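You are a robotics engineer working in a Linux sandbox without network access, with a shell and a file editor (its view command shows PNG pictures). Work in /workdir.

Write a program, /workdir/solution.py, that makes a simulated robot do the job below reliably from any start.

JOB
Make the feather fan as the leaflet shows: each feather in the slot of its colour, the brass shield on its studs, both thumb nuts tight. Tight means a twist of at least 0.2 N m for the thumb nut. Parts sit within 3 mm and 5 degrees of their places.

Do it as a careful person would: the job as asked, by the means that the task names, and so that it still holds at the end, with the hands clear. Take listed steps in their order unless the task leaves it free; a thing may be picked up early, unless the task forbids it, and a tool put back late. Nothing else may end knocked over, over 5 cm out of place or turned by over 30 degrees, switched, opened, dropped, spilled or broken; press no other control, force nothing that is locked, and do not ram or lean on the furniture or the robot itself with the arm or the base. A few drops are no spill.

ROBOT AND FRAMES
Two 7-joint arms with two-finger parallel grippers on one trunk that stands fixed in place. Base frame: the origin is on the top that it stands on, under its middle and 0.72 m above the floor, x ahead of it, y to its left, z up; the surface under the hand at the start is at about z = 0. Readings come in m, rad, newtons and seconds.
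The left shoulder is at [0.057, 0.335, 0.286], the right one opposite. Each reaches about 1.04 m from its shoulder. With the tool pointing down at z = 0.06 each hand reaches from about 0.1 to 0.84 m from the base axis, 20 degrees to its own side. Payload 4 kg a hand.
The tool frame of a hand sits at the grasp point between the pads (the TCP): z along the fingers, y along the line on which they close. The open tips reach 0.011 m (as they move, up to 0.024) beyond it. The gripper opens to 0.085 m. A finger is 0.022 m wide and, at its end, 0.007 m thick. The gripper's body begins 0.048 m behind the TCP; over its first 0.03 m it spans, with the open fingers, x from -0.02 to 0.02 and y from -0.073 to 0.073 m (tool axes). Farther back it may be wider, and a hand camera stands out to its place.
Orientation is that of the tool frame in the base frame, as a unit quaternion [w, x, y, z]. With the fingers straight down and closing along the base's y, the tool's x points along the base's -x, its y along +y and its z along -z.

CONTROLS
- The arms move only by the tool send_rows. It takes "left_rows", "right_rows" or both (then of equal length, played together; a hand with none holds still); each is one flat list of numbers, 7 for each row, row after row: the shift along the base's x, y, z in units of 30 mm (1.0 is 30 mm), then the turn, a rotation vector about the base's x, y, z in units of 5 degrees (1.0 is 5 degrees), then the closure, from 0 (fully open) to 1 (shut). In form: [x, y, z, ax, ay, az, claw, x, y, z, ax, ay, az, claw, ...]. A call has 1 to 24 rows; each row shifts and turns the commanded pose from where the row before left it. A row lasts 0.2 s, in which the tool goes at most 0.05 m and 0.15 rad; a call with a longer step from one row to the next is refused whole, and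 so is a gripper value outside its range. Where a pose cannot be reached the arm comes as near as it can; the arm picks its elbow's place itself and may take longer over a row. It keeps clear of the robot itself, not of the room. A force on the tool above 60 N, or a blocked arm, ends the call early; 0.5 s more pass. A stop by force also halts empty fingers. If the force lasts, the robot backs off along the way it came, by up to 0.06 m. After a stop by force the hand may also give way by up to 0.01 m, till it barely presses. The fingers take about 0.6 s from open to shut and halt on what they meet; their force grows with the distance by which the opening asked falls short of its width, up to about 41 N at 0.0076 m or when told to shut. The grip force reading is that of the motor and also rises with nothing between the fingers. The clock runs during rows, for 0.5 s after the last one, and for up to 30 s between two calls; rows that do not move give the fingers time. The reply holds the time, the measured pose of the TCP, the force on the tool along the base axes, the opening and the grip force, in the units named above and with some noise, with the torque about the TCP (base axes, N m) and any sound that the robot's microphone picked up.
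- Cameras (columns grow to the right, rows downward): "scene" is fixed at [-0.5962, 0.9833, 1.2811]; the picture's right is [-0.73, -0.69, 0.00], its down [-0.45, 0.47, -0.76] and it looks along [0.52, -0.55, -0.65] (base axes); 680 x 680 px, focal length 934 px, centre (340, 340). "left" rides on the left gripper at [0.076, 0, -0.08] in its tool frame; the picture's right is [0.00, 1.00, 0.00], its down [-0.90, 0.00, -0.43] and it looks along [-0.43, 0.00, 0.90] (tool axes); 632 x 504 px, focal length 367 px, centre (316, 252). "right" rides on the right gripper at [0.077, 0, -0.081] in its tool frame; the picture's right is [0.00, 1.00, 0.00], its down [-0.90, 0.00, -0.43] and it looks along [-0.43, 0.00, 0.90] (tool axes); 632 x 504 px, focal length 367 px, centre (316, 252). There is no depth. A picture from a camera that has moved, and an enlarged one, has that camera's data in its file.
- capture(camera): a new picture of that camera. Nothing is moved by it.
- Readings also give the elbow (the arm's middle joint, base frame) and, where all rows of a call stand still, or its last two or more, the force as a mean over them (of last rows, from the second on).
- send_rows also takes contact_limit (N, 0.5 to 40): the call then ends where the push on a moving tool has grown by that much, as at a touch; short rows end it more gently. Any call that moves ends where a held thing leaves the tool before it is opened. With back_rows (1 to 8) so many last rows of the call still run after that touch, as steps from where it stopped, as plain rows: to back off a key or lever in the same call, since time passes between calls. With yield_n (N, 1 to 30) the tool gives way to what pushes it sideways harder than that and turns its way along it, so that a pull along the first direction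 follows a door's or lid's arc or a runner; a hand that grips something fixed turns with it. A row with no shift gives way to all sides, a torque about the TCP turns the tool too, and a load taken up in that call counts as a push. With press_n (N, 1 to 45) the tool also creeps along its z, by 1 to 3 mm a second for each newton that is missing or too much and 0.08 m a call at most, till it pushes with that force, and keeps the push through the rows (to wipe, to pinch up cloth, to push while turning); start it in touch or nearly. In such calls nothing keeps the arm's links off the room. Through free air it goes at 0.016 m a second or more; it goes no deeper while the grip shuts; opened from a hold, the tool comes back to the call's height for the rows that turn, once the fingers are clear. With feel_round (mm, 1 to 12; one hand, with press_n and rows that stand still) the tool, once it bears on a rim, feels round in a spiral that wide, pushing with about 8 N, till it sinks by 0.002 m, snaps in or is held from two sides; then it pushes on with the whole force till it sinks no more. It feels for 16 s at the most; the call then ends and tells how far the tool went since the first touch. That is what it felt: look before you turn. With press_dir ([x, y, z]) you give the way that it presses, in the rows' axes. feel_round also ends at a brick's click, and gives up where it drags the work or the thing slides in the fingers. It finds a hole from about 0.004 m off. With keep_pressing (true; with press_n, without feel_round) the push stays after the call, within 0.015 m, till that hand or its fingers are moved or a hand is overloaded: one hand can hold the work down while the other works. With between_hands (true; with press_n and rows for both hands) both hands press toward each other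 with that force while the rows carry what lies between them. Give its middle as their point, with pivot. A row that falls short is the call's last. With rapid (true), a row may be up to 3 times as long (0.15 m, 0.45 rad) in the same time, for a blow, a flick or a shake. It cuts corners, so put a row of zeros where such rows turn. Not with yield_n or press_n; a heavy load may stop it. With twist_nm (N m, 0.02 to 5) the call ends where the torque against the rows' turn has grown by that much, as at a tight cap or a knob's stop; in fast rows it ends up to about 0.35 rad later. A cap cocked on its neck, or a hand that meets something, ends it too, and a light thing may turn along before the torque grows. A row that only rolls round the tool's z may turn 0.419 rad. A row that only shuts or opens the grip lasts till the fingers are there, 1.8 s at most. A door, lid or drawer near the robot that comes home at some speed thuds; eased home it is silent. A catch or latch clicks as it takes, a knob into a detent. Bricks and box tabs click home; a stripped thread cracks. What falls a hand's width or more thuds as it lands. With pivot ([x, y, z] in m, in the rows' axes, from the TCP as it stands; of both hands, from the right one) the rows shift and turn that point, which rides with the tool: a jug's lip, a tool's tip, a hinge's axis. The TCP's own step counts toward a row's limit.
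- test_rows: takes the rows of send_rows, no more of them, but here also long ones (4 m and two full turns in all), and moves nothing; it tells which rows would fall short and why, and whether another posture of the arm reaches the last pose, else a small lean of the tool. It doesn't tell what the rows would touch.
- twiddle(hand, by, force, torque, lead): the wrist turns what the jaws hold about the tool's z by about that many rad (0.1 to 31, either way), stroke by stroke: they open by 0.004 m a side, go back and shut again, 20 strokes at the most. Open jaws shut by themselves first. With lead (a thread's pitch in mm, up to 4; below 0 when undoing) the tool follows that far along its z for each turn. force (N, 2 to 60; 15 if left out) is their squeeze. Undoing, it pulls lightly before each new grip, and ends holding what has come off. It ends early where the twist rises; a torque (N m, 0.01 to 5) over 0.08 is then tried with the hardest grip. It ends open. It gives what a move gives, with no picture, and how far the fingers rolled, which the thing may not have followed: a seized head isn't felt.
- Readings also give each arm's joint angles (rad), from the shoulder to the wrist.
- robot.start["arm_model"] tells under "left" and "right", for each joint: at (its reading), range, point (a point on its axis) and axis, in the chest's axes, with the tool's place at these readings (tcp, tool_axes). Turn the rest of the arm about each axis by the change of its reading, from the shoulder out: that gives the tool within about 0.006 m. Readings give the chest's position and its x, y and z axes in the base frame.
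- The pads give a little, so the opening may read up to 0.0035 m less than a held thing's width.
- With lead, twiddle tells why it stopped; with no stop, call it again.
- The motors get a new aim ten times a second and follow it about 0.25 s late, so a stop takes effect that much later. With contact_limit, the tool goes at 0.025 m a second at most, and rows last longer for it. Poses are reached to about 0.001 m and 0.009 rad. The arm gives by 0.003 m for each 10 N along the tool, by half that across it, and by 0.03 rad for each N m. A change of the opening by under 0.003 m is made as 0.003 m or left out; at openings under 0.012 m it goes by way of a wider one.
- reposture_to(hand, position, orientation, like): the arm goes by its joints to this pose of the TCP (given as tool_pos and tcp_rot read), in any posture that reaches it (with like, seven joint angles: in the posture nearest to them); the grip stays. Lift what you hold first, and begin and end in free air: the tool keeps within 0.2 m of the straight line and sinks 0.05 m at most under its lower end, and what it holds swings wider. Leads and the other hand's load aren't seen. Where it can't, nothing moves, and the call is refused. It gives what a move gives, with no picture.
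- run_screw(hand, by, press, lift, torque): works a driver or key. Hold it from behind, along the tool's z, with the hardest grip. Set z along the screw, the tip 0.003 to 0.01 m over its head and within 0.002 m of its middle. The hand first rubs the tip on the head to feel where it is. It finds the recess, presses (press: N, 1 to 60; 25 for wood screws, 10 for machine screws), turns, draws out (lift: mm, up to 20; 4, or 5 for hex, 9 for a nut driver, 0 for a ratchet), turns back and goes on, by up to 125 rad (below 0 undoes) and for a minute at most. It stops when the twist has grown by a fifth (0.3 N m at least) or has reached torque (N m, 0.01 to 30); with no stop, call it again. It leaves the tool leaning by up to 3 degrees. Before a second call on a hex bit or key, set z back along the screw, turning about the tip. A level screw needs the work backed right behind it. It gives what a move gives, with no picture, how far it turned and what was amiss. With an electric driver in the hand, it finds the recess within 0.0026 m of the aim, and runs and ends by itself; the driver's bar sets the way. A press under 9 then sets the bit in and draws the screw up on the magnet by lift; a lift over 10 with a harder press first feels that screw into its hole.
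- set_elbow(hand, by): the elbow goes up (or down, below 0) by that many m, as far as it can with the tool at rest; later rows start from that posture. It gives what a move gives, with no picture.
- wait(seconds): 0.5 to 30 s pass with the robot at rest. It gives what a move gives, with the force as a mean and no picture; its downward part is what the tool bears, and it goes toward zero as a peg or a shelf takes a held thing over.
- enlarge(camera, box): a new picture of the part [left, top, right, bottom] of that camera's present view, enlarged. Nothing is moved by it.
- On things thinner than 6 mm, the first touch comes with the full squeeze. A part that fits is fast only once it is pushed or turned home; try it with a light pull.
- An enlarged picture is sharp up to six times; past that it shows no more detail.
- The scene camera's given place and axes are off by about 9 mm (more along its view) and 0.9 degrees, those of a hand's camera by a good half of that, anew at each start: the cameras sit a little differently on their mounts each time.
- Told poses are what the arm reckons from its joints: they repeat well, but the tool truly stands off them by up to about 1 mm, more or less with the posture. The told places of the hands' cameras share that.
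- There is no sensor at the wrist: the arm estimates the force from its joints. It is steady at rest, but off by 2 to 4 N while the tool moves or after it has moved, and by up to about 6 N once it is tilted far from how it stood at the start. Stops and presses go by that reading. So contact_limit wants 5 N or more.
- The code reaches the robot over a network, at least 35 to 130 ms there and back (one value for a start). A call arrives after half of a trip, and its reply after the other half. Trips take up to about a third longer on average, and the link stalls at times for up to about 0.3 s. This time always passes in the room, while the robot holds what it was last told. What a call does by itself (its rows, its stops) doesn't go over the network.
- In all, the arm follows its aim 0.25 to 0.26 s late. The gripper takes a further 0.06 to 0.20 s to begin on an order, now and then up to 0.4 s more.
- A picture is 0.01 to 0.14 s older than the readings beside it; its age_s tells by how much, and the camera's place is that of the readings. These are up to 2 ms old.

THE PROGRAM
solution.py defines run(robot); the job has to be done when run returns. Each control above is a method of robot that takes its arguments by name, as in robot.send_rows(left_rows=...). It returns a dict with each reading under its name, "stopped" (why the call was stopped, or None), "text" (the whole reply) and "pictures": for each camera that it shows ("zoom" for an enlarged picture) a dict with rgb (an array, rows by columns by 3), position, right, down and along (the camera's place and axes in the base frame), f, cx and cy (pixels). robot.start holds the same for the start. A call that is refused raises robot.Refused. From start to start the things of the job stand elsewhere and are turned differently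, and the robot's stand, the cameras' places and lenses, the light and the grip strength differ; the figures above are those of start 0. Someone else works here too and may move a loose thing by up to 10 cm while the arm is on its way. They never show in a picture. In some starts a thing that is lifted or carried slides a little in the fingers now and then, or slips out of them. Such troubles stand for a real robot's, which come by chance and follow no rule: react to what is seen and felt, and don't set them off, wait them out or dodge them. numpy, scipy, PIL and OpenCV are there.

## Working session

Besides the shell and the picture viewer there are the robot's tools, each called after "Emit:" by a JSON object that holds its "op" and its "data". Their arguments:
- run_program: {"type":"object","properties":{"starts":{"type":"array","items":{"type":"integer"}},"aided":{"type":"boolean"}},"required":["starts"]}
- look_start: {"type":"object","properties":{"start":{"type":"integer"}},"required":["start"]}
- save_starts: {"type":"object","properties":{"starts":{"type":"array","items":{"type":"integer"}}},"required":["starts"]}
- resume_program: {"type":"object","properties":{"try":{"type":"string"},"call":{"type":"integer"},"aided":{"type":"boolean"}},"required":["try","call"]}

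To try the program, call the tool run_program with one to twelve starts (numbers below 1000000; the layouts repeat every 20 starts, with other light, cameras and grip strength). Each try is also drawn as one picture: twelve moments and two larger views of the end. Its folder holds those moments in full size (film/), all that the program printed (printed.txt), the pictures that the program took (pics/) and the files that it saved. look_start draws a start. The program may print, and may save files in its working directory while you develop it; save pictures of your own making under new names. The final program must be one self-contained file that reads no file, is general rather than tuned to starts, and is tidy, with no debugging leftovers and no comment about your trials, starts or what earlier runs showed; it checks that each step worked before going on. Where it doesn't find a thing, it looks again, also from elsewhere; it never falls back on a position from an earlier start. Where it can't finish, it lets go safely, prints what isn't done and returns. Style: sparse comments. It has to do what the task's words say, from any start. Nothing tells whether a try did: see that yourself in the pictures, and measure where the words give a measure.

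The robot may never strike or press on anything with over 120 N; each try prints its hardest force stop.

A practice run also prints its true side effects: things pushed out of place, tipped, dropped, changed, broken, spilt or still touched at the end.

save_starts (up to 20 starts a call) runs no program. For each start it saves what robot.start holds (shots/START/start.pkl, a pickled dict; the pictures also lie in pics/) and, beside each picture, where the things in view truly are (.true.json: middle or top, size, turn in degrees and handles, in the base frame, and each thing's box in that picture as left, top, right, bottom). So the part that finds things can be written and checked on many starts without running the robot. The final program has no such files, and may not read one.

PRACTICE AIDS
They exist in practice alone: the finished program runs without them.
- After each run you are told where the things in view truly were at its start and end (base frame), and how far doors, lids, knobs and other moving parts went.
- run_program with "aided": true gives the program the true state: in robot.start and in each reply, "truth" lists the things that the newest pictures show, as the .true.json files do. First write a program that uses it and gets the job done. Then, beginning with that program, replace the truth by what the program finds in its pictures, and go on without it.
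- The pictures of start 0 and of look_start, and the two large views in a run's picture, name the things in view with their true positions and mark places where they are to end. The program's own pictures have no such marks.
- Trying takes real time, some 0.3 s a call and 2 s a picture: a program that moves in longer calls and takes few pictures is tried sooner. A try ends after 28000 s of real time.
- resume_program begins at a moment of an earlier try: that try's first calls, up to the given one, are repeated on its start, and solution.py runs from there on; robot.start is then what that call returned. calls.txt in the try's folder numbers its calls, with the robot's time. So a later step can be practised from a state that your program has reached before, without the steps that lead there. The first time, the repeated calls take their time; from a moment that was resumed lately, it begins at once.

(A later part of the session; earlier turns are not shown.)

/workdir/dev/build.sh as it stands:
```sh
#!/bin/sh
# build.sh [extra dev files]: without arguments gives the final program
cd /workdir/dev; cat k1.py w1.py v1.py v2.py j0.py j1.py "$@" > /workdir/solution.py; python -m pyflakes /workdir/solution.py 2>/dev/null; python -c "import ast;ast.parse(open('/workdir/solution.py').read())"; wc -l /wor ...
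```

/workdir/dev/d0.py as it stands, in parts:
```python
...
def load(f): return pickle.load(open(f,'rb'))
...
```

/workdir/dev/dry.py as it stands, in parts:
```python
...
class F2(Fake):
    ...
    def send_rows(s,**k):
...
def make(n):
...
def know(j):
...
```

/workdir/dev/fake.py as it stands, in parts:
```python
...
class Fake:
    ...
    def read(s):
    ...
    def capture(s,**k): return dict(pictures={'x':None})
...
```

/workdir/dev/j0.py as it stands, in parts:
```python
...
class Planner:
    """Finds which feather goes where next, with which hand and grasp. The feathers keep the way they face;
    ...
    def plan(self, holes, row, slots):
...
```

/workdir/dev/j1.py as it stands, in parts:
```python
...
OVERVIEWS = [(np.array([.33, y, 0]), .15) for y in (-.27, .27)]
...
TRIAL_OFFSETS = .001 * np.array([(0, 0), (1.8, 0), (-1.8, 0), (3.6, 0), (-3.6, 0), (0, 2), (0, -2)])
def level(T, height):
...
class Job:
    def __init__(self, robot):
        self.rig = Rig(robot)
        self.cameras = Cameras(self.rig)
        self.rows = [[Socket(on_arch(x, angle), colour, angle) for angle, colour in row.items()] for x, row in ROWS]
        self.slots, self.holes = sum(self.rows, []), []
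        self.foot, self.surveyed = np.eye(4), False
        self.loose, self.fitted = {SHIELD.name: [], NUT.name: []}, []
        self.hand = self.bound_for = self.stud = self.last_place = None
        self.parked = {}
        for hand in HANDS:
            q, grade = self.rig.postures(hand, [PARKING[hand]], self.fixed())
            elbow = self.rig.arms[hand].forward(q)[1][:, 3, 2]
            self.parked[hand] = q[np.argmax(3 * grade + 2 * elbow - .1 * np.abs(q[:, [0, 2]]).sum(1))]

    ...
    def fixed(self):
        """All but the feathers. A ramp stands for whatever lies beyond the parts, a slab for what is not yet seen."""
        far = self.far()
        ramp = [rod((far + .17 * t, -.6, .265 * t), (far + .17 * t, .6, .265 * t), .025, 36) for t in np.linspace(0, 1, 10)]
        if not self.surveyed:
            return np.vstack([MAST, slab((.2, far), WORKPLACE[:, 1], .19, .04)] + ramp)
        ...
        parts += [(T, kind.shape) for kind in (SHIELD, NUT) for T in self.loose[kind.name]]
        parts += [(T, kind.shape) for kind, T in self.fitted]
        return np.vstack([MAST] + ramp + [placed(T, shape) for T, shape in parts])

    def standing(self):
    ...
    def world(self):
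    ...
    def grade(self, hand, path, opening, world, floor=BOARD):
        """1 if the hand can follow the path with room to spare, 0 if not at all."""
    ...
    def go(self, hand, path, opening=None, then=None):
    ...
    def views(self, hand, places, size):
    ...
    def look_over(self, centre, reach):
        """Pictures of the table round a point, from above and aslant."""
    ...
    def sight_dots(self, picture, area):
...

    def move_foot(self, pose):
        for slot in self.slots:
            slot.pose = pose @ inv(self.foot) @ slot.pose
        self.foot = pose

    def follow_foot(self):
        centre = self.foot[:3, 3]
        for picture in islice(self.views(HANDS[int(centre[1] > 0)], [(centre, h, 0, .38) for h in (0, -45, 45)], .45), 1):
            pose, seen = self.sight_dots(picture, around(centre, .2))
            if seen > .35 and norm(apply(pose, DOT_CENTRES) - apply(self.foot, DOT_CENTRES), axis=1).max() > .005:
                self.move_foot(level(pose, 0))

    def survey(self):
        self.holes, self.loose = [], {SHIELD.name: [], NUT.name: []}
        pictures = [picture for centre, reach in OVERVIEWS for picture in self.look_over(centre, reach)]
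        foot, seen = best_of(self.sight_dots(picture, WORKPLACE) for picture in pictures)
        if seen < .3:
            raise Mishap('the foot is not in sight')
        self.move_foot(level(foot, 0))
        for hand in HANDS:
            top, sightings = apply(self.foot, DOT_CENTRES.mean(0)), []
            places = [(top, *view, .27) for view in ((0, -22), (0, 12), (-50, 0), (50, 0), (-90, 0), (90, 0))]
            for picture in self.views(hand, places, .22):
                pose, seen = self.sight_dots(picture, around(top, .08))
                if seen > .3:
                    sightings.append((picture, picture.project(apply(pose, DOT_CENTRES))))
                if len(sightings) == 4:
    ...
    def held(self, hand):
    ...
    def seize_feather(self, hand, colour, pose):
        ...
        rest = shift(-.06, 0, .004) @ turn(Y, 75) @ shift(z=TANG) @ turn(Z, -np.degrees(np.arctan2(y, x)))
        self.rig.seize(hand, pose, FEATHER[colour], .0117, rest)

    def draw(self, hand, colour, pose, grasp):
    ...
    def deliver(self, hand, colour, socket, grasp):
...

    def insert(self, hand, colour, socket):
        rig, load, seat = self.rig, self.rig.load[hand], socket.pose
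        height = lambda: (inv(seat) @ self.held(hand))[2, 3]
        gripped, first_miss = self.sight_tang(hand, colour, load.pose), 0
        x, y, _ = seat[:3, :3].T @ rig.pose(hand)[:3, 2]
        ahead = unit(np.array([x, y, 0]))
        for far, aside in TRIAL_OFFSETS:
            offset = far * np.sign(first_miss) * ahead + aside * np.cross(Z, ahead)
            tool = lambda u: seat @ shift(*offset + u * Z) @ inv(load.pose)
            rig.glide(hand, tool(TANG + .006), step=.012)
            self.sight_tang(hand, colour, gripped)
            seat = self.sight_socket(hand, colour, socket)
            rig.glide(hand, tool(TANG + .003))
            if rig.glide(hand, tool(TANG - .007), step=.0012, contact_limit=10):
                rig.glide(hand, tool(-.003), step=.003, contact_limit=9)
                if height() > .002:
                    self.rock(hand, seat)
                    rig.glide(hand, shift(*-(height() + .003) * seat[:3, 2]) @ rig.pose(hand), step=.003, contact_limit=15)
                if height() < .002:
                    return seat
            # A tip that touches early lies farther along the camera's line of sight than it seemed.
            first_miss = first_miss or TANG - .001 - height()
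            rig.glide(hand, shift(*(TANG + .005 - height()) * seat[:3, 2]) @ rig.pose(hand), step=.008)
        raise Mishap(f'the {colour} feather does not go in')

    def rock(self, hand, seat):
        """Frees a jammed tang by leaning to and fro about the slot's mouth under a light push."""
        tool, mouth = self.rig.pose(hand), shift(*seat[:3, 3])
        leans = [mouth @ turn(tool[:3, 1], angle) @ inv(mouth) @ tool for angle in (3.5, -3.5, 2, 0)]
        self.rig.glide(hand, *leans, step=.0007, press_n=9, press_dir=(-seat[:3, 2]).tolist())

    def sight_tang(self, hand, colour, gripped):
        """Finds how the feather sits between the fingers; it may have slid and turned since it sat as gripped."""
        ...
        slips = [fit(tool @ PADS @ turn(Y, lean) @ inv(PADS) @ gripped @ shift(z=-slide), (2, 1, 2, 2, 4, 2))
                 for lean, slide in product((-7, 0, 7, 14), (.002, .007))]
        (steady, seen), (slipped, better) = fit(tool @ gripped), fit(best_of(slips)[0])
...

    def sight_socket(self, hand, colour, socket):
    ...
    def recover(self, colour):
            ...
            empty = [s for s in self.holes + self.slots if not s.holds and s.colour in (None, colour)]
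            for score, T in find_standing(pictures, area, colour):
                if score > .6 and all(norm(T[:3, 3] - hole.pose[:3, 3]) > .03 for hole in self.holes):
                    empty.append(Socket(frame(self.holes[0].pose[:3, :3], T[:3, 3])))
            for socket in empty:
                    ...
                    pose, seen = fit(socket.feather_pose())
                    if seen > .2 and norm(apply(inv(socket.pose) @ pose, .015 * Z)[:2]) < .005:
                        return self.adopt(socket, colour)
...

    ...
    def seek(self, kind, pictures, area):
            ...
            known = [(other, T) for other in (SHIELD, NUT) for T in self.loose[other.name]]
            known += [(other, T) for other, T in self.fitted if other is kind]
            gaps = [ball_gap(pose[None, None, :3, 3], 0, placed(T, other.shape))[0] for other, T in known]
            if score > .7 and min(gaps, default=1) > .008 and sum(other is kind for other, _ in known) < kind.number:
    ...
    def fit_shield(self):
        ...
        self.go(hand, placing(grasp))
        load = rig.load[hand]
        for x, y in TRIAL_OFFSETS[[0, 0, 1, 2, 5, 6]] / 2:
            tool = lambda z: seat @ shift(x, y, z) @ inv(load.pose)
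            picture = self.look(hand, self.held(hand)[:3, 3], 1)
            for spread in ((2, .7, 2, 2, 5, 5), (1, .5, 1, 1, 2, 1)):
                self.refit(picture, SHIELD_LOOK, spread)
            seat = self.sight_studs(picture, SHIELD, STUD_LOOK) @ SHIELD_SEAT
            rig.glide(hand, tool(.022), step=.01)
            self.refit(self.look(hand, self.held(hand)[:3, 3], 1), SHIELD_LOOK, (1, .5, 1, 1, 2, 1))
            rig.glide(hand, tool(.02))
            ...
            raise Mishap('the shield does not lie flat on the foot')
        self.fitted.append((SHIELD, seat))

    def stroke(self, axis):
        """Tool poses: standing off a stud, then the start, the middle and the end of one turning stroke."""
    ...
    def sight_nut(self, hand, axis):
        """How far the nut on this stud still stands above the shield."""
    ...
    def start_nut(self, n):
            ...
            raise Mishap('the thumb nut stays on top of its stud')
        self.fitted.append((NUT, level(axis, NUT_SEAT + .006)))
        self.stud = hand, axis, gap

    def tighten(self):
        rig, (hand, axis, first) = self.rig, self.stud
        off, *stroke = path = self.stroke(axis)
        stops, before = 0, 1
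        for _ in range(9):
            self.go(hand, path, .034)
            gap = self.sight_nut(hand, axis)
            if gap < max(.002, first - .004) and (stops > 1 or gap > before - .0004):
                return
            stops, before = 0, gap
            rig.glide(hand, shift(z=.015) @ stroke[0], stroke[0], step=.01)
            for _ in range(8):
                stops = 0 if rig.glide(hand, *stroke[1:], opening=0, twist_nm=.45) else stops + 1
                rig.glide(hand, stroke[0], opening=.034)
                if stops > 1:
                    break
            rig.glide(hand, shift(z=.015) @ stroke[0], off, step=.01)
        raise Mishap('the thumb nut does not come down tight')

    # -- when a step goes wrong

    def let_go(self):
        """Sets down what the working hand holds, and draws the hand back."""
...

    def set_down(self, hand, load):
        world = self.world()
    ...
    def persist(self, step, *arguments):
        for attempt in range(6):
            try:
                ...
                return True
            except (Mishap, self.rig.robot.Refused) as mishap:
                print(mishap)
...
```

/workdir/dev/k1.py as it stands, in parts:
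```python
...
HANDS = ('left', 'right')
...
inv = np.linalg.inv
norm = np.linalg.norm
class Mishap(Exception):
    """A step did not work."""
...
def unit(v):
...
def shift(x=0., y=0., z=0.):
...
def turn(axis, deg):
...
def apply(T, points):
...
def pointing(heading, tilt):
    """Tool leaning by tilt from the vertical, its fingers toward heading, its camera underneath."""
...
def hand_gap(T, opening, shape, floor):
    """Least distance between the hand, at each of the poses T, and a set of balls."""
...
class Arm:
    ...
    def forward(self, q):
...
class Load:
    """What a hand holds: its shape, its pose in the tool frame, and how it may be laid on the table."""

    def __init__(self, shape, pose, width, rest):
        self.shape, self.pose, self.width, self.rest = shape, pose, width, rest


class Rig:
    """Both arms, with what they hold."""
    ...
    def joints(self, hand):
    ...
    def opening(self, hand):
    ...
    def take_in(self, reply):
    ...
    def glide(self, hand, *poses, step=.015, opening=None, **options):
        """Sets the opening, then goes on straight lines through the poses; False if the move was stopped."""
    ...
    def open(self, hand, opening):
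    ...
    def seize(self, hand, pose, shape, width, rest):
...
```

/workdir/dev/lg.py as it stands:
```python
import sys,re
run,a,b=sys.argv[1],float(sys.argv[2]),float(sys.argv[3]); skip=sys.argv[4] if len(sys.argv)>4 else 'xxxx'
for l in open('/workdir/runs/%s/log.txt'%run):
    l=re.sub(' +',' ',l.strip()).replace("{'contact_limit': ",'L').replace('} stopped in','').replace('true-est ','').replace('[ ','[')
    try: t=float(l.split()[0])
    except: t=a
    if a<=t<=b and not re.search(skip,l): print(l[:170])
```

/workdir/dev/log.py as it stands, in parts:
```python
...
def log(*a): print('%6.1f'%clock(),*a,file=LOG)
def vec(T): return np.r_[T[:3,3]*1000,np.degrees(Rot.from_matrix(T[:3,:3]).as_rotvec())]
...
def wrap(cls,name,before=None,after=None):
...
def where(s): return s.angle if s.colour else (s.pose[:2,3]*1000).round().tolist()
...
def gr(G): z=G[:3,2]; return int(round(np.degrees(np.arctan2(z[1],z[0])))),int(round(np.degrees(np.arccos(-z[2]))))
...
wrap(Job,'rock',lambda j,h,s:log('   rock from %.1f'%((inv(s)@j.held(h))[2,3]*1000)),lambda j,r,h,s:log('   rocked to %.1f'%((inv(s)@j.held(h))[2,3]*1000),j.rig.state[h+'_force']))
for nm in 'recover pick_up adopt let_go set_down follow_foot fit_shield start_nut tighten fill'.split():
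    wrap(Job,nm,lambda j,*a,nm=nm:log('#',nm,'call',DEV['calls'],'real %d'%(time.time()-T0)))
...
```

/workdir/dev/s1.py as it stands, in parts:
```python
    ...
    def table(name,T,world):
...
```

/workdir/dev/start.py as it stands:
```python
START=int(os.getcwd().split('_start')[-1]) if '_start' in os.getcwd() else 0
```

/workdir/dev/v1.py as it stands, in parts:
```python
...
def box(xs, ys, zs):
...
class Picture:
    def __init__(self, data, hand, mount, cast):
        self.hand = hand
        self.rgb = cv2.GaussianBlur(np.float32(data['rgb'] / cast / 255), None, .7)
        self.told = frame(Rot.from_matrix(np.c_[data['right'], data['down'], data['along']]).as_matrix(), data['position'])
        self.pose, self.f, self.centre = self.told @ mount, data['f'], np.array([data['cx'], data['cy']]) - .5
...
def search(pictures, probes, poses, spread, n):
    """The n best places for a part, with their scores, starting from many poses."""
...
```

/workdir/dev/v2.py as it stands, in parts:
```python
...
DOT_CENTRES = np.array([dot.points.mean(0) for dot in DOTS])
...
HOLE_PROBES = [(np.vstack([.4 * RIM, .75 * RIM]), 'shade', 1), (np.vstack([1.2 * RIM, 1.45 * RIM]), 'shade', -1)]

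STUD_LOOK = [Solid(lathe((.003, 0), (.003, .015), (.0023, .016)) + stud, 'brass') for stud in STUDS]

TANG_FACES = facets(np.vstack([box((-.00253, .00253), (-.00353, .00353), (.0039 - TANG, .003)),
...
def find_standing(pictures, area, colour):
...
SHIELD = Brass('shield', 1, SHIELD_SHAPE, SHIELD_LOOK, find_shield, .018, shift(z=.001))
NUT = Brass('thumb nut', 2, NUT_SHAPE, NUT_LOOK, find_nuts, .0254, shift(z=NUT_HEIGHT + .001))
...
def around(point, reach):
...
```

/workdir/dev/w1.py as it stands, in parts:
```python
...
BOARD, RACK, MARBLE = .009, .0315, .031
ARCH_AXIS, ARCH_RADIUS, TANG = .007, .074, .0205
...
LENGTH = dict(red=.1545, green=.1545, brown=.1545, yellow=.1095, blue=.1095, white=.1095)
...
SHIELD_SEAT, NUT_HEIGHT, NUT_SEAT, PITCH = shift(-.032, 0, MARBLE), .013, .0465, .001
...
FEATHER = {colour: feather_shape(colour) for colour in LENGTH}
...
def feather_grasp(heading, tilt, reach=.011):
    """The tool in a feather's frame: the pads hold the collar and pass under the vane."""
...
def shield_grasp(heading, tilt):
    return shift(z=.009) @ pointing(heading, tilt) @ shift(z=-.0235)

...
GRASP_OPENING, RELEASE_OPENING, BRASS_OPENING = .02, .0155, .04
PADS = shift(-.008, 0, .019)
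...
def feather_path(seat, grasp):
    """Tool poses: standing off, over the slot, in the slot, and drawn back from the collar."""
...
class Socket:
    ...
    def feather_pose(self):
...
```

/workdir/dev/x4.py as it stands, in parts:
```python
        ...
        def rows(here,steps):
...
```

```bash
cd /workdir/dev && python lg.py 021_start41 110 200 'search' ; echo; python lg.py 021_start42 110 135 search; python - <<'E'
import json
d=json.load(open('/workdir/shots/0/pics/000_scene.true.json'))
for k,v in d.items():
    if isinstance(v,list):
        for t in v: print(str({a:b for a,b in t.items() if a!='box'})[:170])
E
```

```text
120.2 align 15 fetch<fit_shield 0.49 [1.1 0.2 -2.2 0.2 -0.1 0.2]
124.5 align 16 fetch<fit_shield 0.41 [-0.1 -0.4 0.1 0.1 0.1 0.3]
128.7 stop { row 13 (left hand): the held thing left the tool; the commanded pose is now the F [1.1, -0.8, 0.2] o 0.0
131.9 MISHAP fetch the part slipped in the left hand [0.0, 0.0852]
131.9 # let_go call 46 real 143
135.8 # follow_foot call 48 real 146
151.7 align 17 sight_dots<follow_foot 0.54 [-0.3 -0.2 0.2 0.1 -0.2 -0.3]
151.7 # fit_shield call 52 real 159
163.2 align 18 seek<fetch 0.58 [-0.1 -0.3 1. 0. -1.2 -0.3]
184.7 align 19 fetch<fit_shield 0.38 [1.6 -0.2 -0.3 -0.2 -0.4 1.5]
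189.0 align 20 fetch<fit_shield 0.36 [0.2 0.2 0.3 -0.3 -0.2 0.8]
196.2 fetched shield left (-15, 8) 0.0171
196.2 route left 2 0.27 m 0.7 rad x 0.23-0.28 z<0.14 q6 0.9 0.5
199.7 align 21 refit<fit_shield 0.56 [0.7 -0.2 0.7 0.3 0.9 0.5]
199.7 align 22 refit<fit_shield 0.56 [-0. -0.1 -0. -0. 0.1 -0. ]
199.7 align 23 sight_studs<fit_shield 0.28 [0.3 0.3 -0. 0. 0. 0. ]

120.5 align 15 fetch<fit_shield 0.47 [-0.4 0.6 0.2 -0.2 -0.1 -0.4]
124.6 align 16 fetch<fit_shield 0.38 [1.1 -0. 0.3 0.1 0.2 0.1]
129.1 stop { row 6 (left hand): the held thing left the tool; the commanded pose is now the F [-1.6, -1.8, -1.0] o 0.0
130.7 MISHAP fetch the part slipped in the left hand [0.0, 0.0851]
130.7 # let_go call 46 real 136
134.8 # follow_foot call 48 real 140
{'name': 'marble fan foot', 'centre': [0.31, 0.085, 0.045], 'size': [0.24, 0.13, 0.072], 'yaw': -90.0, 'tilt': 0, 'foot_top_z': [0.009, 0.081]}
{'name': 'red feather', 'centre': [0.3, 0.389, 0.098], 'size': [0.034, 0.012, 0.175], 'yaw': -90.0, 'tilt': 0, 'foot_top_z': [0.011, 0.186]}
{'name': 'green feather', 'centre': [0.38, 0.419, 0.098], 'size': [0.034, 0.012, 0.175], 'yaw': -90.0, 'tilt': 0, 'foot_top_z': [0.011, 0.186]}
{'name': 'brown feather', 'centre': [0.3, 0.265, 0.098], 'size': [0.034, 0.012, 0.175], 'yaw': -90.0, 'tilt': 0, 'foot_top_z': [0.011, 0.186]}
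{'name': 'brown feather', 'centre': [0.38, 0.295, 0.098], 'size': [0.034, 0.012, 0.175], 'yaw': -90.0, 'tilt': 0, 'foot_top_z': [0.011, 0.186]}
{'name': 'green feather', 'centre': [0.38, 0.357, 0.098], 'size': [0.034, 0.012, 0.175], 'yaw': -90.0, 'tilt': 0, 'foot_top_z': [0.011, 0.186]}
{'name': 'red feather', 'centre': [0.3, 0.327, 0.098], 'size': [0.034, 0.012, 0.175], 'yaw': -90.0, 'tilt': 0, 'foot_top_z': [0.011, 0.186]}
{'name': 'yellow feather', 'centre': [0.38, -0.265, 0.076], 'size': [0.034, 0.012, 0.13], 'yaw': -90.0, 'tilt': 0, 'foot_top_z': [0.011, 0.141]}
{'name': 'blue feather', 'centre': [0.3, -0.235, 0.076], 'size': [0.034, 0.012, 0.13], 'yaw': -90.0, 'tilt': 0, 'foot_top_z': [0.011, 0.141]}
{'name': 'white feather', 'centre': [0.38, -0.327, 0.076], 'size': [0.034, 0.012, 0.13], 'yaw': -90.0, 'tilt': 0, 'foot_top_z': [0.011, 0.141]}
{'name': 'blue feather', 'centre': [0.3, -0.359, 0.076], 'size': [0.034, 0.012, 0.13], 'yaw': -90.0, 'tilt': 0, 'foot_top_z': [0.011, 0.141]}
{'name': 'yellow feather', 'centre': [0.3, -0.297, 0.076], 'size': [0.034, 0.012, 0.13], 'yaw': -90.0, 'tilt': 0, 'foot_top_z': [0.011, 0.141]}
{'name': 'brass shield', 'centre': [0.215, -0.29, 0.044], 'size': [0.164, 0.052, 0.053], 'yaw': -90.0, 'tilt': 0, 'foot_top_z': [0.017, 0.07]}
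{'name': 'thumb nut', 'centre': [0.215, 0.27, 0.016], 'size': [0.026, 0.025, 0.013], 'yaw': -90.0, 'tilt': 0, 'foot_top_z': [0.009, 0.022]}
{'name': 'thumb nut', 'centre': [0.215, 0.34, 0.016], 'size': [0.026, 0.025, 0.013], 'yaw': -90.0, 'tilt': 0, 'foot_top_z': [0.009, 0.022]}
{'name': 'feather fan leaflet', 'centre': [0.602, -0.293, 0.133], 'size': [0.42, 0.193, 0.265], 'yaw': -90.0, 'tilt': 0, 'foot_top_z': [0.0, 0.265]}
```

```bash
cd /workdir/dev && grep -n -E "^ *[0-9]+" ../runs/021_start41/calls.txt | sed -n 48,66p | cut -c1-260; ls ../runs/021_start41 | grep -v '^a0'; python lg.py 021_start36 0 2000 'search|route|align|share' | tail -60 | head -45
```

```text
48:48 135.8 s send_rows
49:49 141.3 s reposture_to
50:50 144.3 s reposture_to
51:51 151.7 s reposture_to
52:52 151.7 s enlarge
53:53 157.5 s reposture_to
54:54 157.5 s capture
55:55 160.4 s reposture_to
56:56 160.4 s capture
57:57 163.2 s reposture_to
58:58 163.3 s capture
59:59 174.4 s reposture_to
60:60 176.0 s send_rows
61:61 181.5 s reposture_to
62:62 184.7 s reposture_to
63:63 184.7 s enlarge
64:64 189.0 s send_rows
65:65 189.0 s enlarge
66:66 190.3 s send_rows
calls.txt
film
film.png
log.txt
pics
printed.txt
solution.py
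312.4 # adopt call 156 real 412
312.4 ## green [380.0, 418.0] -> 24 left (-105, 42) call 156 real 415
327.8 seized left (-105, 42) 0.0115 22.3
332.9 induced (5, 0)
335.3 held [2.5 9.3 -1.4] yaw -90.0 tilt 30 o 0.0115
339.1 stop L9 row 6 ( F [-0.7, -0.3, 1.5] o 0.0115
340.8 rock from 5.6
345.2 rocked to 0.0 [-1.7, 2.8, 6.2]
346.1 IN u=-0.1
350.5 DONE [0.5 16.5 3.2] yaw -90.0 tilt 28
350.5 ## red [299.0, 328.0] -> 40 left (-165, 30) call 177 real 471
355.2 MISHAP sight_collar the red feather is not where it should be [0.0195, 0.0853]
355.2 # let_go call 181 real 476
359.2 # follow_foot call 183 real 480
369.8 # fill call 187 real 490
369.8 # recover call 187 real 490
502.1 examined [390.4 376.3 68.4 75.6 -13.8 -94. ] [3.9 -11. 33.6] yaw -90.0 tilt 0
530.4 examined [295.8 335.4 33.3 7.8 56.4 70.3] [-33. 34.8 -23.1] yaw -90.0 tilt 0
559.5 examined [293.7 339.5 107.1 -0.7 113.8 33.9] [4.1 -6. -57.8] yaw -90.0 tilt 0
559.5 MISHAP recover a red feather is not to be found [0.0256, 0.0853]
559.5 # let_go call 233 real 656
561.2 # follow_foot call 234 real 657
577.0 # fill call 238 real 670
577.0 # recover call 238 real 670
634.5 examined [292.6 333.2 46. -16.6 59.3 -8.2] [-40.1 -10.3 -34. ] yaw -90.0 tilt 0
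662.4 examined [293.7 338.5 42.2 4. 71.2 12.7] [-49.6 9.3 -41.9] yaw -90.0 tilt 0
691.1 examined [441.6 350.3 15. 80.2 -41.4 -96.3] [-25. 43.3 88.8] yaw -90.0 tilt 0
802.0 examined [293.7 337.8 104.6 -1.9 111.1 39.1] [2.5 -4.2 -58.4] yaw -90.0 tilt 0
831.5 examined [416.8 402.3 55.6 -75.4 -52.4 135.5] [2.1 14. 70.9] yaw -90.0 tilt 0
863.8 examined [457.3 425.5 46.2 -79.4 -53. 141.5] [13.6 14.4 117.9] yaw -90.0 tilt 0
863.8 MISHAP recover a red feather is not to be found [0.0315, 0.0853]
863.8 # let_go call 310 real 947
865.1 # follow_foot call 311 real 948
881.7 # fill call 315 real 964
881.7 # recover call 315 real 964
1024.5 examined [360.7 30.5 77.5 -97.6 74. 53.7] [-19.6 1.4 -105.7] yaw -90.0 tilt 44
1054.6 examined [296.4 336. 33.3 -12.8 44.9 28.1] [-42.9 -0.6 -18.3] yaw -90.0 tilt 0
1083.1 examined [436.2 407.7 71. 117.2 16.2 -106.1] [-36.2 14.4 82. ] yaw -90.0 tilt 0
1083.1 MISHAP recover a red feather is not to be found [0.0376, 0.0853]
1083.1 # let_go call 366 real 1200
1084.5 # follow_foot call 367 real 1202
1100.8 # fill call 371 real 1221
1100.8 # recover call 371 real 1221
1255.3 examined [360.5 32.4 77.5 -93.8 93.4 56.3] [-12.5 5.4 -109.5] yaw -90.0 tilt 44
1285.6 examined [374.6 417.3 37.8 52.5 47.8 -156. ] [20.4 15.1 53.5] yaw -90.0 tilt 0
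```

```bash
cd /workdir/dev && python lg.py 021_start36 215 352 'search|route|share' | cut -c1-130 | tail -48
```

```text
228.7 align 41 sight_socket<insert 0.33 [-1.9 1. 0.3 0. 0. 0. ]
228.7 held [3.5 -0.1 -2.1] yaw -90.0 tilt 8 o 0.0115
232.4 stop L9 row 6 ( F [0.1, 0.5, 3.7] o 0.0115
234.6 IN u=0.0
238.9 align 42 sight_collar<deliver 0.40 [0.4 -0.7 -2.9 -0. -0. -0. ]
238.9 DONE [3.3 -3.9 -2.1] yaw -90.0 tilt 12
238.9 ## brown [301.0, 262.0] -> 8 left (-165, 30) call 116 real 323
242.2 align 43 sight_collar<transfer 0.52 [-1.6 3.1 -0.3 0. 0. 0. ]
246.1 seized left (-165, 30) 0.0115 21.5
251.3 induced (0, 0)
251.3 align 44 sight_tang<insert 0.50 [-0.2 0.5 -1. 1.3 1.5 1.2]
251.3 align 45 sight_tang<insert 0.51 [0.1 0. -0.1 0.2 0.1 0.2]
253.6 align 46 sight_tang<insert 0.38 [0. -0.3 0.1 0.2 0. 0.3]
253.6 align 47 sight_tang<insert 0.38 [0. 0. -0.1 0.1 -0. 0.1]
253.6 align 48 sight_socket<insert 0.31 [-2.3 1.3 0.3 0. 0. 0. ]
253.6 held [0.4 -0.2 -0.6] yaw -90.0 tilt 8 o 0.0115
259.3 IN u=-0.9
264.2 align 49 sight_collar<deliver 0.47 [0.4 -0.7 -3. 0. 0. -0. ]
264.2 DONE [2.9 5.5 -1.9] yaw -90.0 tilt 12
264.2 ## green [377.0, 418.0] -> 24 left (-105, 42) call 134 real 361
271.2 align 50 sight_collar<transfer 0.33 [3. 0.3 -0.4 0. 0. 0. ]
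274.9 seized left (-105, 42) 0.0115 21.9
276.5 stop L6 row 4 ( F [-3.6, 1.8, 0.9] o 0.0057
277.8 MISHAP draw the part slipped in the left hand [0.0057, 0.0853]
277.8 # let_go call 142 real 380
281.7 # follow_foot call 144 real 384
292.1 align 51 sight_dots<follow_foot 0.54 [0.1 0.1 -0.2 -0.1 -0.4 -0.3]
292.1 # fill call 148 real 393
292.1 # recover call 148 real 393
312.4 align 52 recover<fill 0.27 [1. 0.8 0.6 -1.6 -0.4 -3.5]
312.4 # adopt call 156 real 412
312.4 ## green [380.0, 418.0] -> 24 left (-105, 42) call 156 real 415
324.3 align 53 sight_collar<transfer 0.31 [0.4 1. -0.3 0. 0. 0. ]
327.8 seized left (-105, 42) 0.0115 22.3
332.9 induced (5, 0)
332.9 align 54 sight_tang<insert 0.44 [-0.9 0.6 -1.2 0.5 -0.9 0.5]
332.9 align 55 sight_tang<insert 0.45 [0.2 -0. -0.4 0.1 -0.2 0.1]
335.3 align 56 sight_tang<insert 0.38 [-0. -0.1 0.2 0.2 0.8 -0.2]
335.3 align 57 sight_tang<insert 0.38 [-0.1 0. 0.1 0. 0.1 0. ]
335.3 align 58 sight_socket<insert 0.33 [-1.9 0.3 0.4 0. 0. 0. ]
335.3 held [2.5 9.3 -1.4] yaw -90.0 tilt 30 o 0.0115
339.1 stop L9 row 6 ( F [-0.7, -0.3, 1.5] o 0.0115
340.8 rock from 5.6
345.2 rocked to 0.0 [-1.7, 2.8, 6.2]
346.1 IN u=-0.1
350.5 align 59 sight_collar<deliver 0.27 [-0.9 0.3 -4. 0. 0. -0. ]
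350.5 DONE [0.5 16.5 3.2] yaw -90.0 tilt 28
350.5 ## red [299.0, 328.0] -> 40 left (-165, 30) call 177 real 471
```

```bash
cd /workdir/dev && ./build.sh log.py >/dev/null && cat > c25.py <<'E'
import sys; sys.argv=['x','0']
exec(open('/workdir/dev/dry.py').read().split("if __name__")[0])
r,j=make(0); know(j)
for row in j.rows:
    for s,t,h,g in Planner(j.rig,j.fixed(),j.parked).plan(j.holes,row,j.slots):
        c=s.holds; s.holds=None; G=feather_grasp(*g); w=j.world(); out=[]
        for a in (-3,0,2,4,7,12):
            Ga=G@PADS@turn(Y,a)@inv(PADS)
            out.append((S.gr(Ga)[1],round(1000*hand_gap(feather_path(t.pose,Ga)[1:],.0155,w,BOARD).min())))
        print(c,S.where(s),S.where(t),h,g,out); t.holds=c
E
python c25.py
```

```text
red [300.0, 389.0] -40 left (-75, 42) [(45, 2), (42, 3), (40, 3), (38, 4), (35, 5), (30, 6)]
green [380.0, 357.0] -24 left (195, 30) [(33, 3), (30, 3), (28, 3), (26, 3), (23, 3), (18, 3)]
brown [380.0, 295.0] -8 left (195, 30) [(33, 3), (30, 3), (28, 3), (26, 3), (23, 3), (18, 3)]
brown [300.0, 265.0] 8 left (195, 30) [(33, 3), (30, 3), (28, 3), (26, 3), (23, 3), (18, 3)]
green [380.0, 419.0] 24 left (-105, 42) [(45, 0), (42, 4), (40, 4), (38, 5), (35, 5), (30, 6)]
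red [300.0, 327.0] 40 left (195, 30) [(33, 0), (30, -1), (28, -1), (26, -1), (23, -1), (18, -1)]
yellow [380.0, -265.0] [380.0, 419.0] left (-105, 42) [(45, 2), (42, 3), (40, 3), (38, 3), (35, 4), (30, 6)]
yellow [380.0, 419.0] 32 right (45, 35) [(38, 5), (35, 5), (33, 5), (31, 4), (28, 2), (23, -2)]
blue [300.0, -235.0] [380.0, 357.0] left (195, 30) [(33, 5), (30, 6), (28, 6), (26, 7), (23, 8), (18, 9)]
blue [380.0, 357.0] 16 right (15, 25) [(28, 3), (25, 3), (23, 3), (21, 3), (18, 3), (13, 2)]
yellow [300.0, -297.0] -32 left (-45, 35) [(38, 5), (35, 5), (33, 5), (31, 4), (28, 2), (23, -2)]
white [380.0, -327.0] [380.0, -265.0] right (165, 30) [(33, 5), (30, 6), (28, 6), (26, 7), (23, 8), (18, 9)]
white [380.0, -265.0] 0 left (15, 25) [(28, 3), (25, 3), (23, 3), (21, 3), (18, 3), (13, 3)]
blue [300.0, -359.0] [300.0, 265.0] left (-105, 42) [(45, 2), (42, 3), (40, 3), (38, 3), (35, 4), (30, 6)]
blue [300.0, 265.0] -16 right (15, 35) [(38, -1), (35, -1), (33, -1), (31, -1), (28, -2), (23, -4)]
```

```bash
cd /workdir/dev && cp j1.py old/j1_021.py && python - <<'E'
import re
def sub(f,a,b):
    s=open(f).read(); assert s.count(a)==1,(f,a,s.count(a)); open(f,'w').write(s.replace(a,b))
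sub('v1.py',"""        self.rgb = cv2.GaussianBlur(np.float32(data['rgb'] / cast / 255), None, .7)
""","""        rgb = data['rgb'] / cast / 255
        # A burnt-out channel is brighter than it reads.
        rgb = np.where(data['rgb'] > 245, np.maximum(rgb, rgb[..., 1:2] * [1.08, 1, 1]), rgb)
        self.rgb = cv2.GaussianBlur(np.float32(rgb), None, .7)
""")
sub('k1.py','''    """What a hand holds: its shape, its pose in the tool frame, and how it may be laid on the table."""

    def __init__(self, shape, pose, width, rest):
        self.shape, self.pose, self.width, self.rest = shape, pose, width, rest
''','''    """What a hand holds: its shape, its pose in the tool frame, and how it may be laid on the table."""

    def __init__(self, shape, pose, width, rest):
        self.shape, self.pose, self.width, self.rest, self.colour = shape, pose, width, rest, None
''')
sub('j1.py',"        self.rig.seize(hand, pose, FEATHER[colour], .0117, rest)\n","        self.rig.seize(hand, pose, FEATHER[colour], .0117, rest).colour = colour\n")
sub('w1.py',"return shift(z=.009) @ pointing(heading, tilt) @ shift(z=-.0235)","return shift(z=.006) @ pointing(heading, tilt) @ shift(z=-.0235)")
sub('j1.py','''    def move_foot(self, pose):
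        for slot in self.slots:
            slot.pose = pose @ inv(self.foot) @ slot.pose
        self.foot = pose

    def follow_foot(self):
        centre = self.foot[:3, 3]
        for picture in islice(self.views(HANDS[int(centre[1] > 0)], [(centre, h, 0, .38) for h in (0, -45, 45)], .45), 1):
            pose, seen = self.sight_dots(picture, around(centre, .2))
            if seen > .35 and norm(apply(pose, DOT_CENTRES) - apply(self.foot, DOT_CENTRES), axis=1).max() > .005:
                self.move_foot(level(pose, 0))
''','''    def move_foot(self, pose):
        for slot in self.slots:
            slot.pose = pose @ inv(self.foot) @ slot.pose
        self.foot = pose

    def follow_foot(self):
        centre = self.foot[:3, 3]
        places = [(centre, *view, .36) for view in ((0, 0), (0, -22), (-45, 0), (45, 0))]
        for picture in self.views(HANDS[int(centre[1] > 0)], places, .45):
            pose, seen = self.sight_dots(picture, around(centre, .2))
            if seen > .35:
                if norm(apply(pose, DOT_CENTRES) - apply(self.foot, DOT_CENTRES), axis=1).max() > .004:
                    change = level(pose, 0) @ inv(self.foot)
                    self.move_foot(level(pose, 0))
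                    self.follow_board(change)
                return

    def follow_board(self, change):
        """Sees whether the board, with its racks and loose parts, has moved along with the foot."""
        pictures = [picture for overview in OVERVIEWS for picture in self.look_over(*overview)]
        probes = [(np.vstack([apply(hole.pose, points) for hole in self.holes]), *rest) for points, *rest in RACK_PROBES]
        change = search(pictures, probes, np.array([np.eye(4), change]), (1, 1, 0, 0, 0, .2), 1)[0][1]
        for hole in self.holes:
            hole.pose = change @ hole.pose
        self.loose = {name: [change @ T for T in poses] for name, poses in self.loose.items()}
''')
sub('v2.py',"\nSTUD_LOOK =","""RACK_PROBES = HOLE_PROBES + [(box((-.01, .01), (-.015, .015), [0]), 'wood', .3), (box((-.016, .016), [0], [0]), 'wood', -.3)]

STUD_LOOK =""")
sub('j1.py',"        parts += [(T, kind.shape) for kind, T in self.fitted]\n","        parts += [(self.foot @ T, kind.shape) for kind, T in self.fitted]\n")
sub('j1.py',"            known += [(other, T) for other, T in self.fitted if other is kind]\n","            known += [(other, self.foot @ T) for other, T in self.fitted if other is kind]\n")
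sub('j1.py',"        self.fitted.append((SHIELD, seat))\n","        self.fitted.append((SHIELD, inv(self.foot) @ seat))\n")
sub('j1.py','''        self.fitted.append((NUT, level(axis, NUT_SEAT + .006)))
        self.stud = hand, axis, gap
''','''        self.fitted.append((NUT, inv(self.foot) @ level(axis, NUT_SEAT + .006)))
        self.started = hand, gap
''')
sub('j1.py',"self.bound_for = self.stud = self.last_place","self.bound_for = self.started = self.last_place")
s=open('j1.py').read(); a=s.index("    def tighten(self):"); b=s.index("    # -- when a step goes wrong")
s=s[:a]+'''    def tighten(self):
        """Turns the nut that was put on last until it has come down and stops the twist, stroke after stroke."""
        rig, (hand, first), axis = self.rig, self.started, self.foot @ self.fitted[-1][1]
        off, *stroke = path = self.stroke(axis)
        strokes = stops = 0
        for _ in range(8):
            self.go(hand, path, .034)
            down = self.sight_nut(hand, axis) < max(.003, first - .003)
            if stops > 2 and (down or strokes > 22) or down and strokes > 39:
                return
            rig.glide(hand, shift(z=.015) @ stroke[0], stroke[0], step=.01)
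            for _ in range(8):
                strokes += 1
                stopped = not rig.glide(hand, *stroke[1:], opening=0, twist_nm=.45)
                rig.glide(hand, stroke[0], opening=.034)
                stops += stopped
                if stopped and stops > 2:
                    break
            rig.glide(hand, shift(z=.015) @ stroke[0], off, step=.01)
        raise Mishap('the thumb nut does not come down tight')

'''+s[b:]
open('j1.py','w').write(s)
sub('j1.py','''            self.sight_tang(hand, colour, gripped)
            seat =''','''            gripped = self.sight_tang(hand, colour, gripped, rocked)
            seat =''') if 0 else None
s=open('j1.py').read(); a=s.index("    def insert(self"); b=s.index("    def rock(self")
s=s[:a]+'''    def insert(self, hand, colour, socket):
        rig, load, seat = self.rig, self.rig.load[hand], socket.pose
        height = lambda: (inv(seat) @ self.held(hand))[2, 3]
        gripped, first_miss = self.sight_tang(hand, colour, load.pose), 0
        x, y, _ = seat[:3, :3].T @ rig.pose(hand)[:3, 2]
        ahead = unit(np.array([x, y, 0]))
        for far, aside in TRIAL_OFFSETS:
            offset = far * np.sign(first_miss) * ahead + aside * np.cross(Z, ahead)
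            tool = lambda u: seat @ shift(*offset + u * Z) @ inv(load.pose)
            rig.glide(hand, tool(TANG + .006), step=.012)
            self.sight_tang(hand, colour, gripped)
            if socket.colour and hand_gap(feather_path(seat, inv(load.pose))[1:], .012, self.world(), BOARD).min() < -.0035:
                raise Mishap(f'the {colour} feather has turned too far in the fingers')
            seat = self.sight_socket(hand, colour, socket)
            rig.glide(hand, tool(TANG + .003))
            entered = rig.glide(hand, tool(TANG - .007), step=.0012, contact_limit=10)
            if entered:
                rig.glide(hand, tool(-.003), step=.003, contact_limit=9)
                if height() > .002:
                    self.rock(hand, seat)
                    rig.glide(hand, shift(*-(height() + .003) * seat[:3, 2]) @ rig.pose(hand), step=.003, contact_limit=15)
                if height() < .003:
                    return seat
            # A tip that touches early lies farther along the camera's line of sight than it seemed.
            first_miss = first_miss or TANG - .001 - height()
            rig.glide(hand, shift(*(TANG + .005 - height()) * seat[:3, 2]) @ rig.pose(hand), step=.008)
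            if entered:
                gripped = self.sight_tang(hand, colour, gripped, (-.001, -.006))
        raise Mishap(f'the {colour} feather does not go in')

'''+s[b:]
open('j1.py','w').write(s)
sub('j1.py',"def sight_tang(self, hand, colour, gripped):","def sight_tang(self, hand, colour, gripped, slides=(.002, .007)):")
sub('j1.py',"product((-7, 0, 7, 14), (.002, .007))]","product((-7, 0, 7, 14), slides)]")
sub('j1.py','''            for score, T in find_standing(pictures, area, colour):
                if score > .6 and all(''','''            for score, T in find_standing(pictures, area, colour) if len(self.holes) < len(self.slots) else ():
                if score > .6 and all(''')
sub('j1.py',"@ pose, .015 * Z)[:2]) < .005:","@ pose, .015 * Z)[:2]) < .007:")
sub('j1.py','''        load = rig.load[hand]
        if load and load.width > .001:
            self.set_down(hand, load)
        self.last_place = rig.pose(hand)[:3, 3]
        rig.open(hand, max(rig.opening(hand) + .006, RELEASE_OPENING))
''','''        load = rig.load[hand]
        if load and load.colour and load.width > .01:
            self.shelve(hand, load)
        if rig.load[hand] and load.width > .001:
            self.set_down(hand, load)
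        self.last_place = rig.pose(hand)[:3, 3]
        if not rig.asked[hand]:
            rig.open(hand, max(rig.opening(hand) + .006, RELEASE_OPENING))
''')
sub('j1.py','''    def set_down(self''','''    def shelve(self, hand, load):
        colour, load.colour, grasp, world = load.colour, None, inv(load.pose), self.world()
        for hole in sorted(self.holes, key=lambda hole: norm((hole.pose - self.held(hand))[:3, 3])):
            if not hole.holds and self.grade(hand, feather_path(hole.pose, grasp), RELEASE_OPENING, world) > .1:
                return self.deliver(hand, colour, hole, grasp)

    def set_down(self''')
sub('j1.py',"for attempt in range(6):","for attempt in range(8):")
sub('log.py',"follow_foot fit_shield","follow_foot follow_board shelve fit_shield")
E
./build.sh log.py && timeout 550 python dry.py 0 | tail -5; grep -E "fetched" /tmp/f/log.txt
```

```text
1583 /workdir/solution.py
right [1, 1, 1, 1, 1, 1] 126.22832556282906
281.12410767762054 15.806032419204712
577.8409267218328 54.842488050460815
1184.4930794040895 64.89821457862854
MB 171.012
 604.4    fetched shield left (-30, 8) 0.018
 646.8    fetched thumb nut right (30, 8) 0.0254
 916.2    fetched thumb nut right (60, 8) 0.0254
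```

```bash
cd /workdir/dev && cat > e22.py <<'E'
RNG=np.random.default_rng(START); DROP=dict(p=0,at=None,last=False,left=99)
_travel=Rig.travel; _rep=Rig.reposture; _route2=Rig.route
def d_route(self,hand,goal,world):
    r=_route2(self,hand,goal,world); who=sys._getframe(3).f_code.co_name
    if r is not None and self.load[hand] and DROP['left']>0 and self.load[hand].width>.01 and not DROP.get('calm') and RNG.random()<DROP['p']:
        qs=np.vstack([self.joints(hand),r]); Q=np.vstack([np.linspace(a,b,20)[1:] for a,b in zip(qs,qs[1:])]); P=self.arms[hand].forward(Q)[0][:,:3,3]
        s=np.r_[0,np.cumsum(norm(np.diff(P,axis=0),axis=1))]; k=int(np.searchsorted(s,RNG.uniform(-.1,1.1)*s[-1]).clip(0,len(s)-1))
        DROP['left']-=1; DROP['at']=Q[k]; return list(r[:k//19])+[Q[k]]
    return r
def d_rep(self,hand,q,splits=2):
    ok=_rep(self,hand,q,splits)
    if DROP['at'] is not None and q is not None and np.allclose(q,DROP['at']):
        DROP['at']=None; DROP['calm']=True; log('@@ FORCED DROP at',vec(self.pose(hand)@self.load[hand].pose))
        self.robot.send_rows(**{hand+'_rows':[0,0,0,0,0,0,.5]}); r=self.robot.send_rows(**{hand+'_rows':[0,0,0,0,0,0,.5]*4+[0,0,0,0,0,0,1]})
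        self.take_in(r)
    return ok
Rig.route=d_route; Rig.reposture=d_rep
def calm(*a): DROP['calm']=False
wrap(Job,'transfer',calm); wrap(Job,'fetch',None,calm)
def odd(j,r):
    truth={}
    for cam in ('scene',)+HANDS:
        for t in j.rig.robot.capture(camera=cam).get('truth') or []: truth[t['name'],tuple(t['centre'])]=t
    known=[apply(s.feather_pose(),[0,0,(LENGTH[s.holds]-TANG)/2]) for s in j.standing()]
    log('   ODD',[(t['name'],t['centre'],t.get('yaw'),t.get('tilt')) for t in truth.values() if ('feather' in t['name'] and 'leaf' not in t['name'] and min([norm(k-t['centre']) for k in known]+[1])>.012) or (START>50 and t['name'] in('brass shield','thumb nut')) or ('marble' in t['name'] and norm(np.array(t['centre'][:2])-[.31,.085])>.002)])
wrap(Job,'follow_foot',None,odd)
def experiment(robot):
    job=Job(robot); ok=job.persist(job.survey)
    if START<=50:
        DROP.update(p=.3); ok=ok and all(job.persist(job.fill,row) or job.persist(job.fill,row) for row in job.rows[:1+START%2]) if 0 else ok and job.persist(job.fill,job.rows[0]) and job.persist(job.fill,job.rows[1])
    else:
        for step in ((job.fit_shield,),(job.start_nut,0),(job.start_nut,1)):
            DROP.update(p=1,left=2); ok=ok and job.persist(*step)
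    job.persist(job.withdraw); print('ok',ok)
E
sed -i 's/DROP.update(p=.3); ok=.*/DROP.update(p=.3); ok=ok and job.persist(job.fill,job.rows[0]) and job.persist(job.fill,job.rows[1])/' e22.py
sed -i "s/^            except (Mishap, self.rig.robot.Refused) as mishap:/&/" j1.py
cat >> log.py <<'E'
_print=print
def print(*a):
    (log if isinstance(a[0],Exception) else _print)(*a)
E
./build.sh log.py start.py e22.py
```

```text
1621 /workdir/solution.py
```

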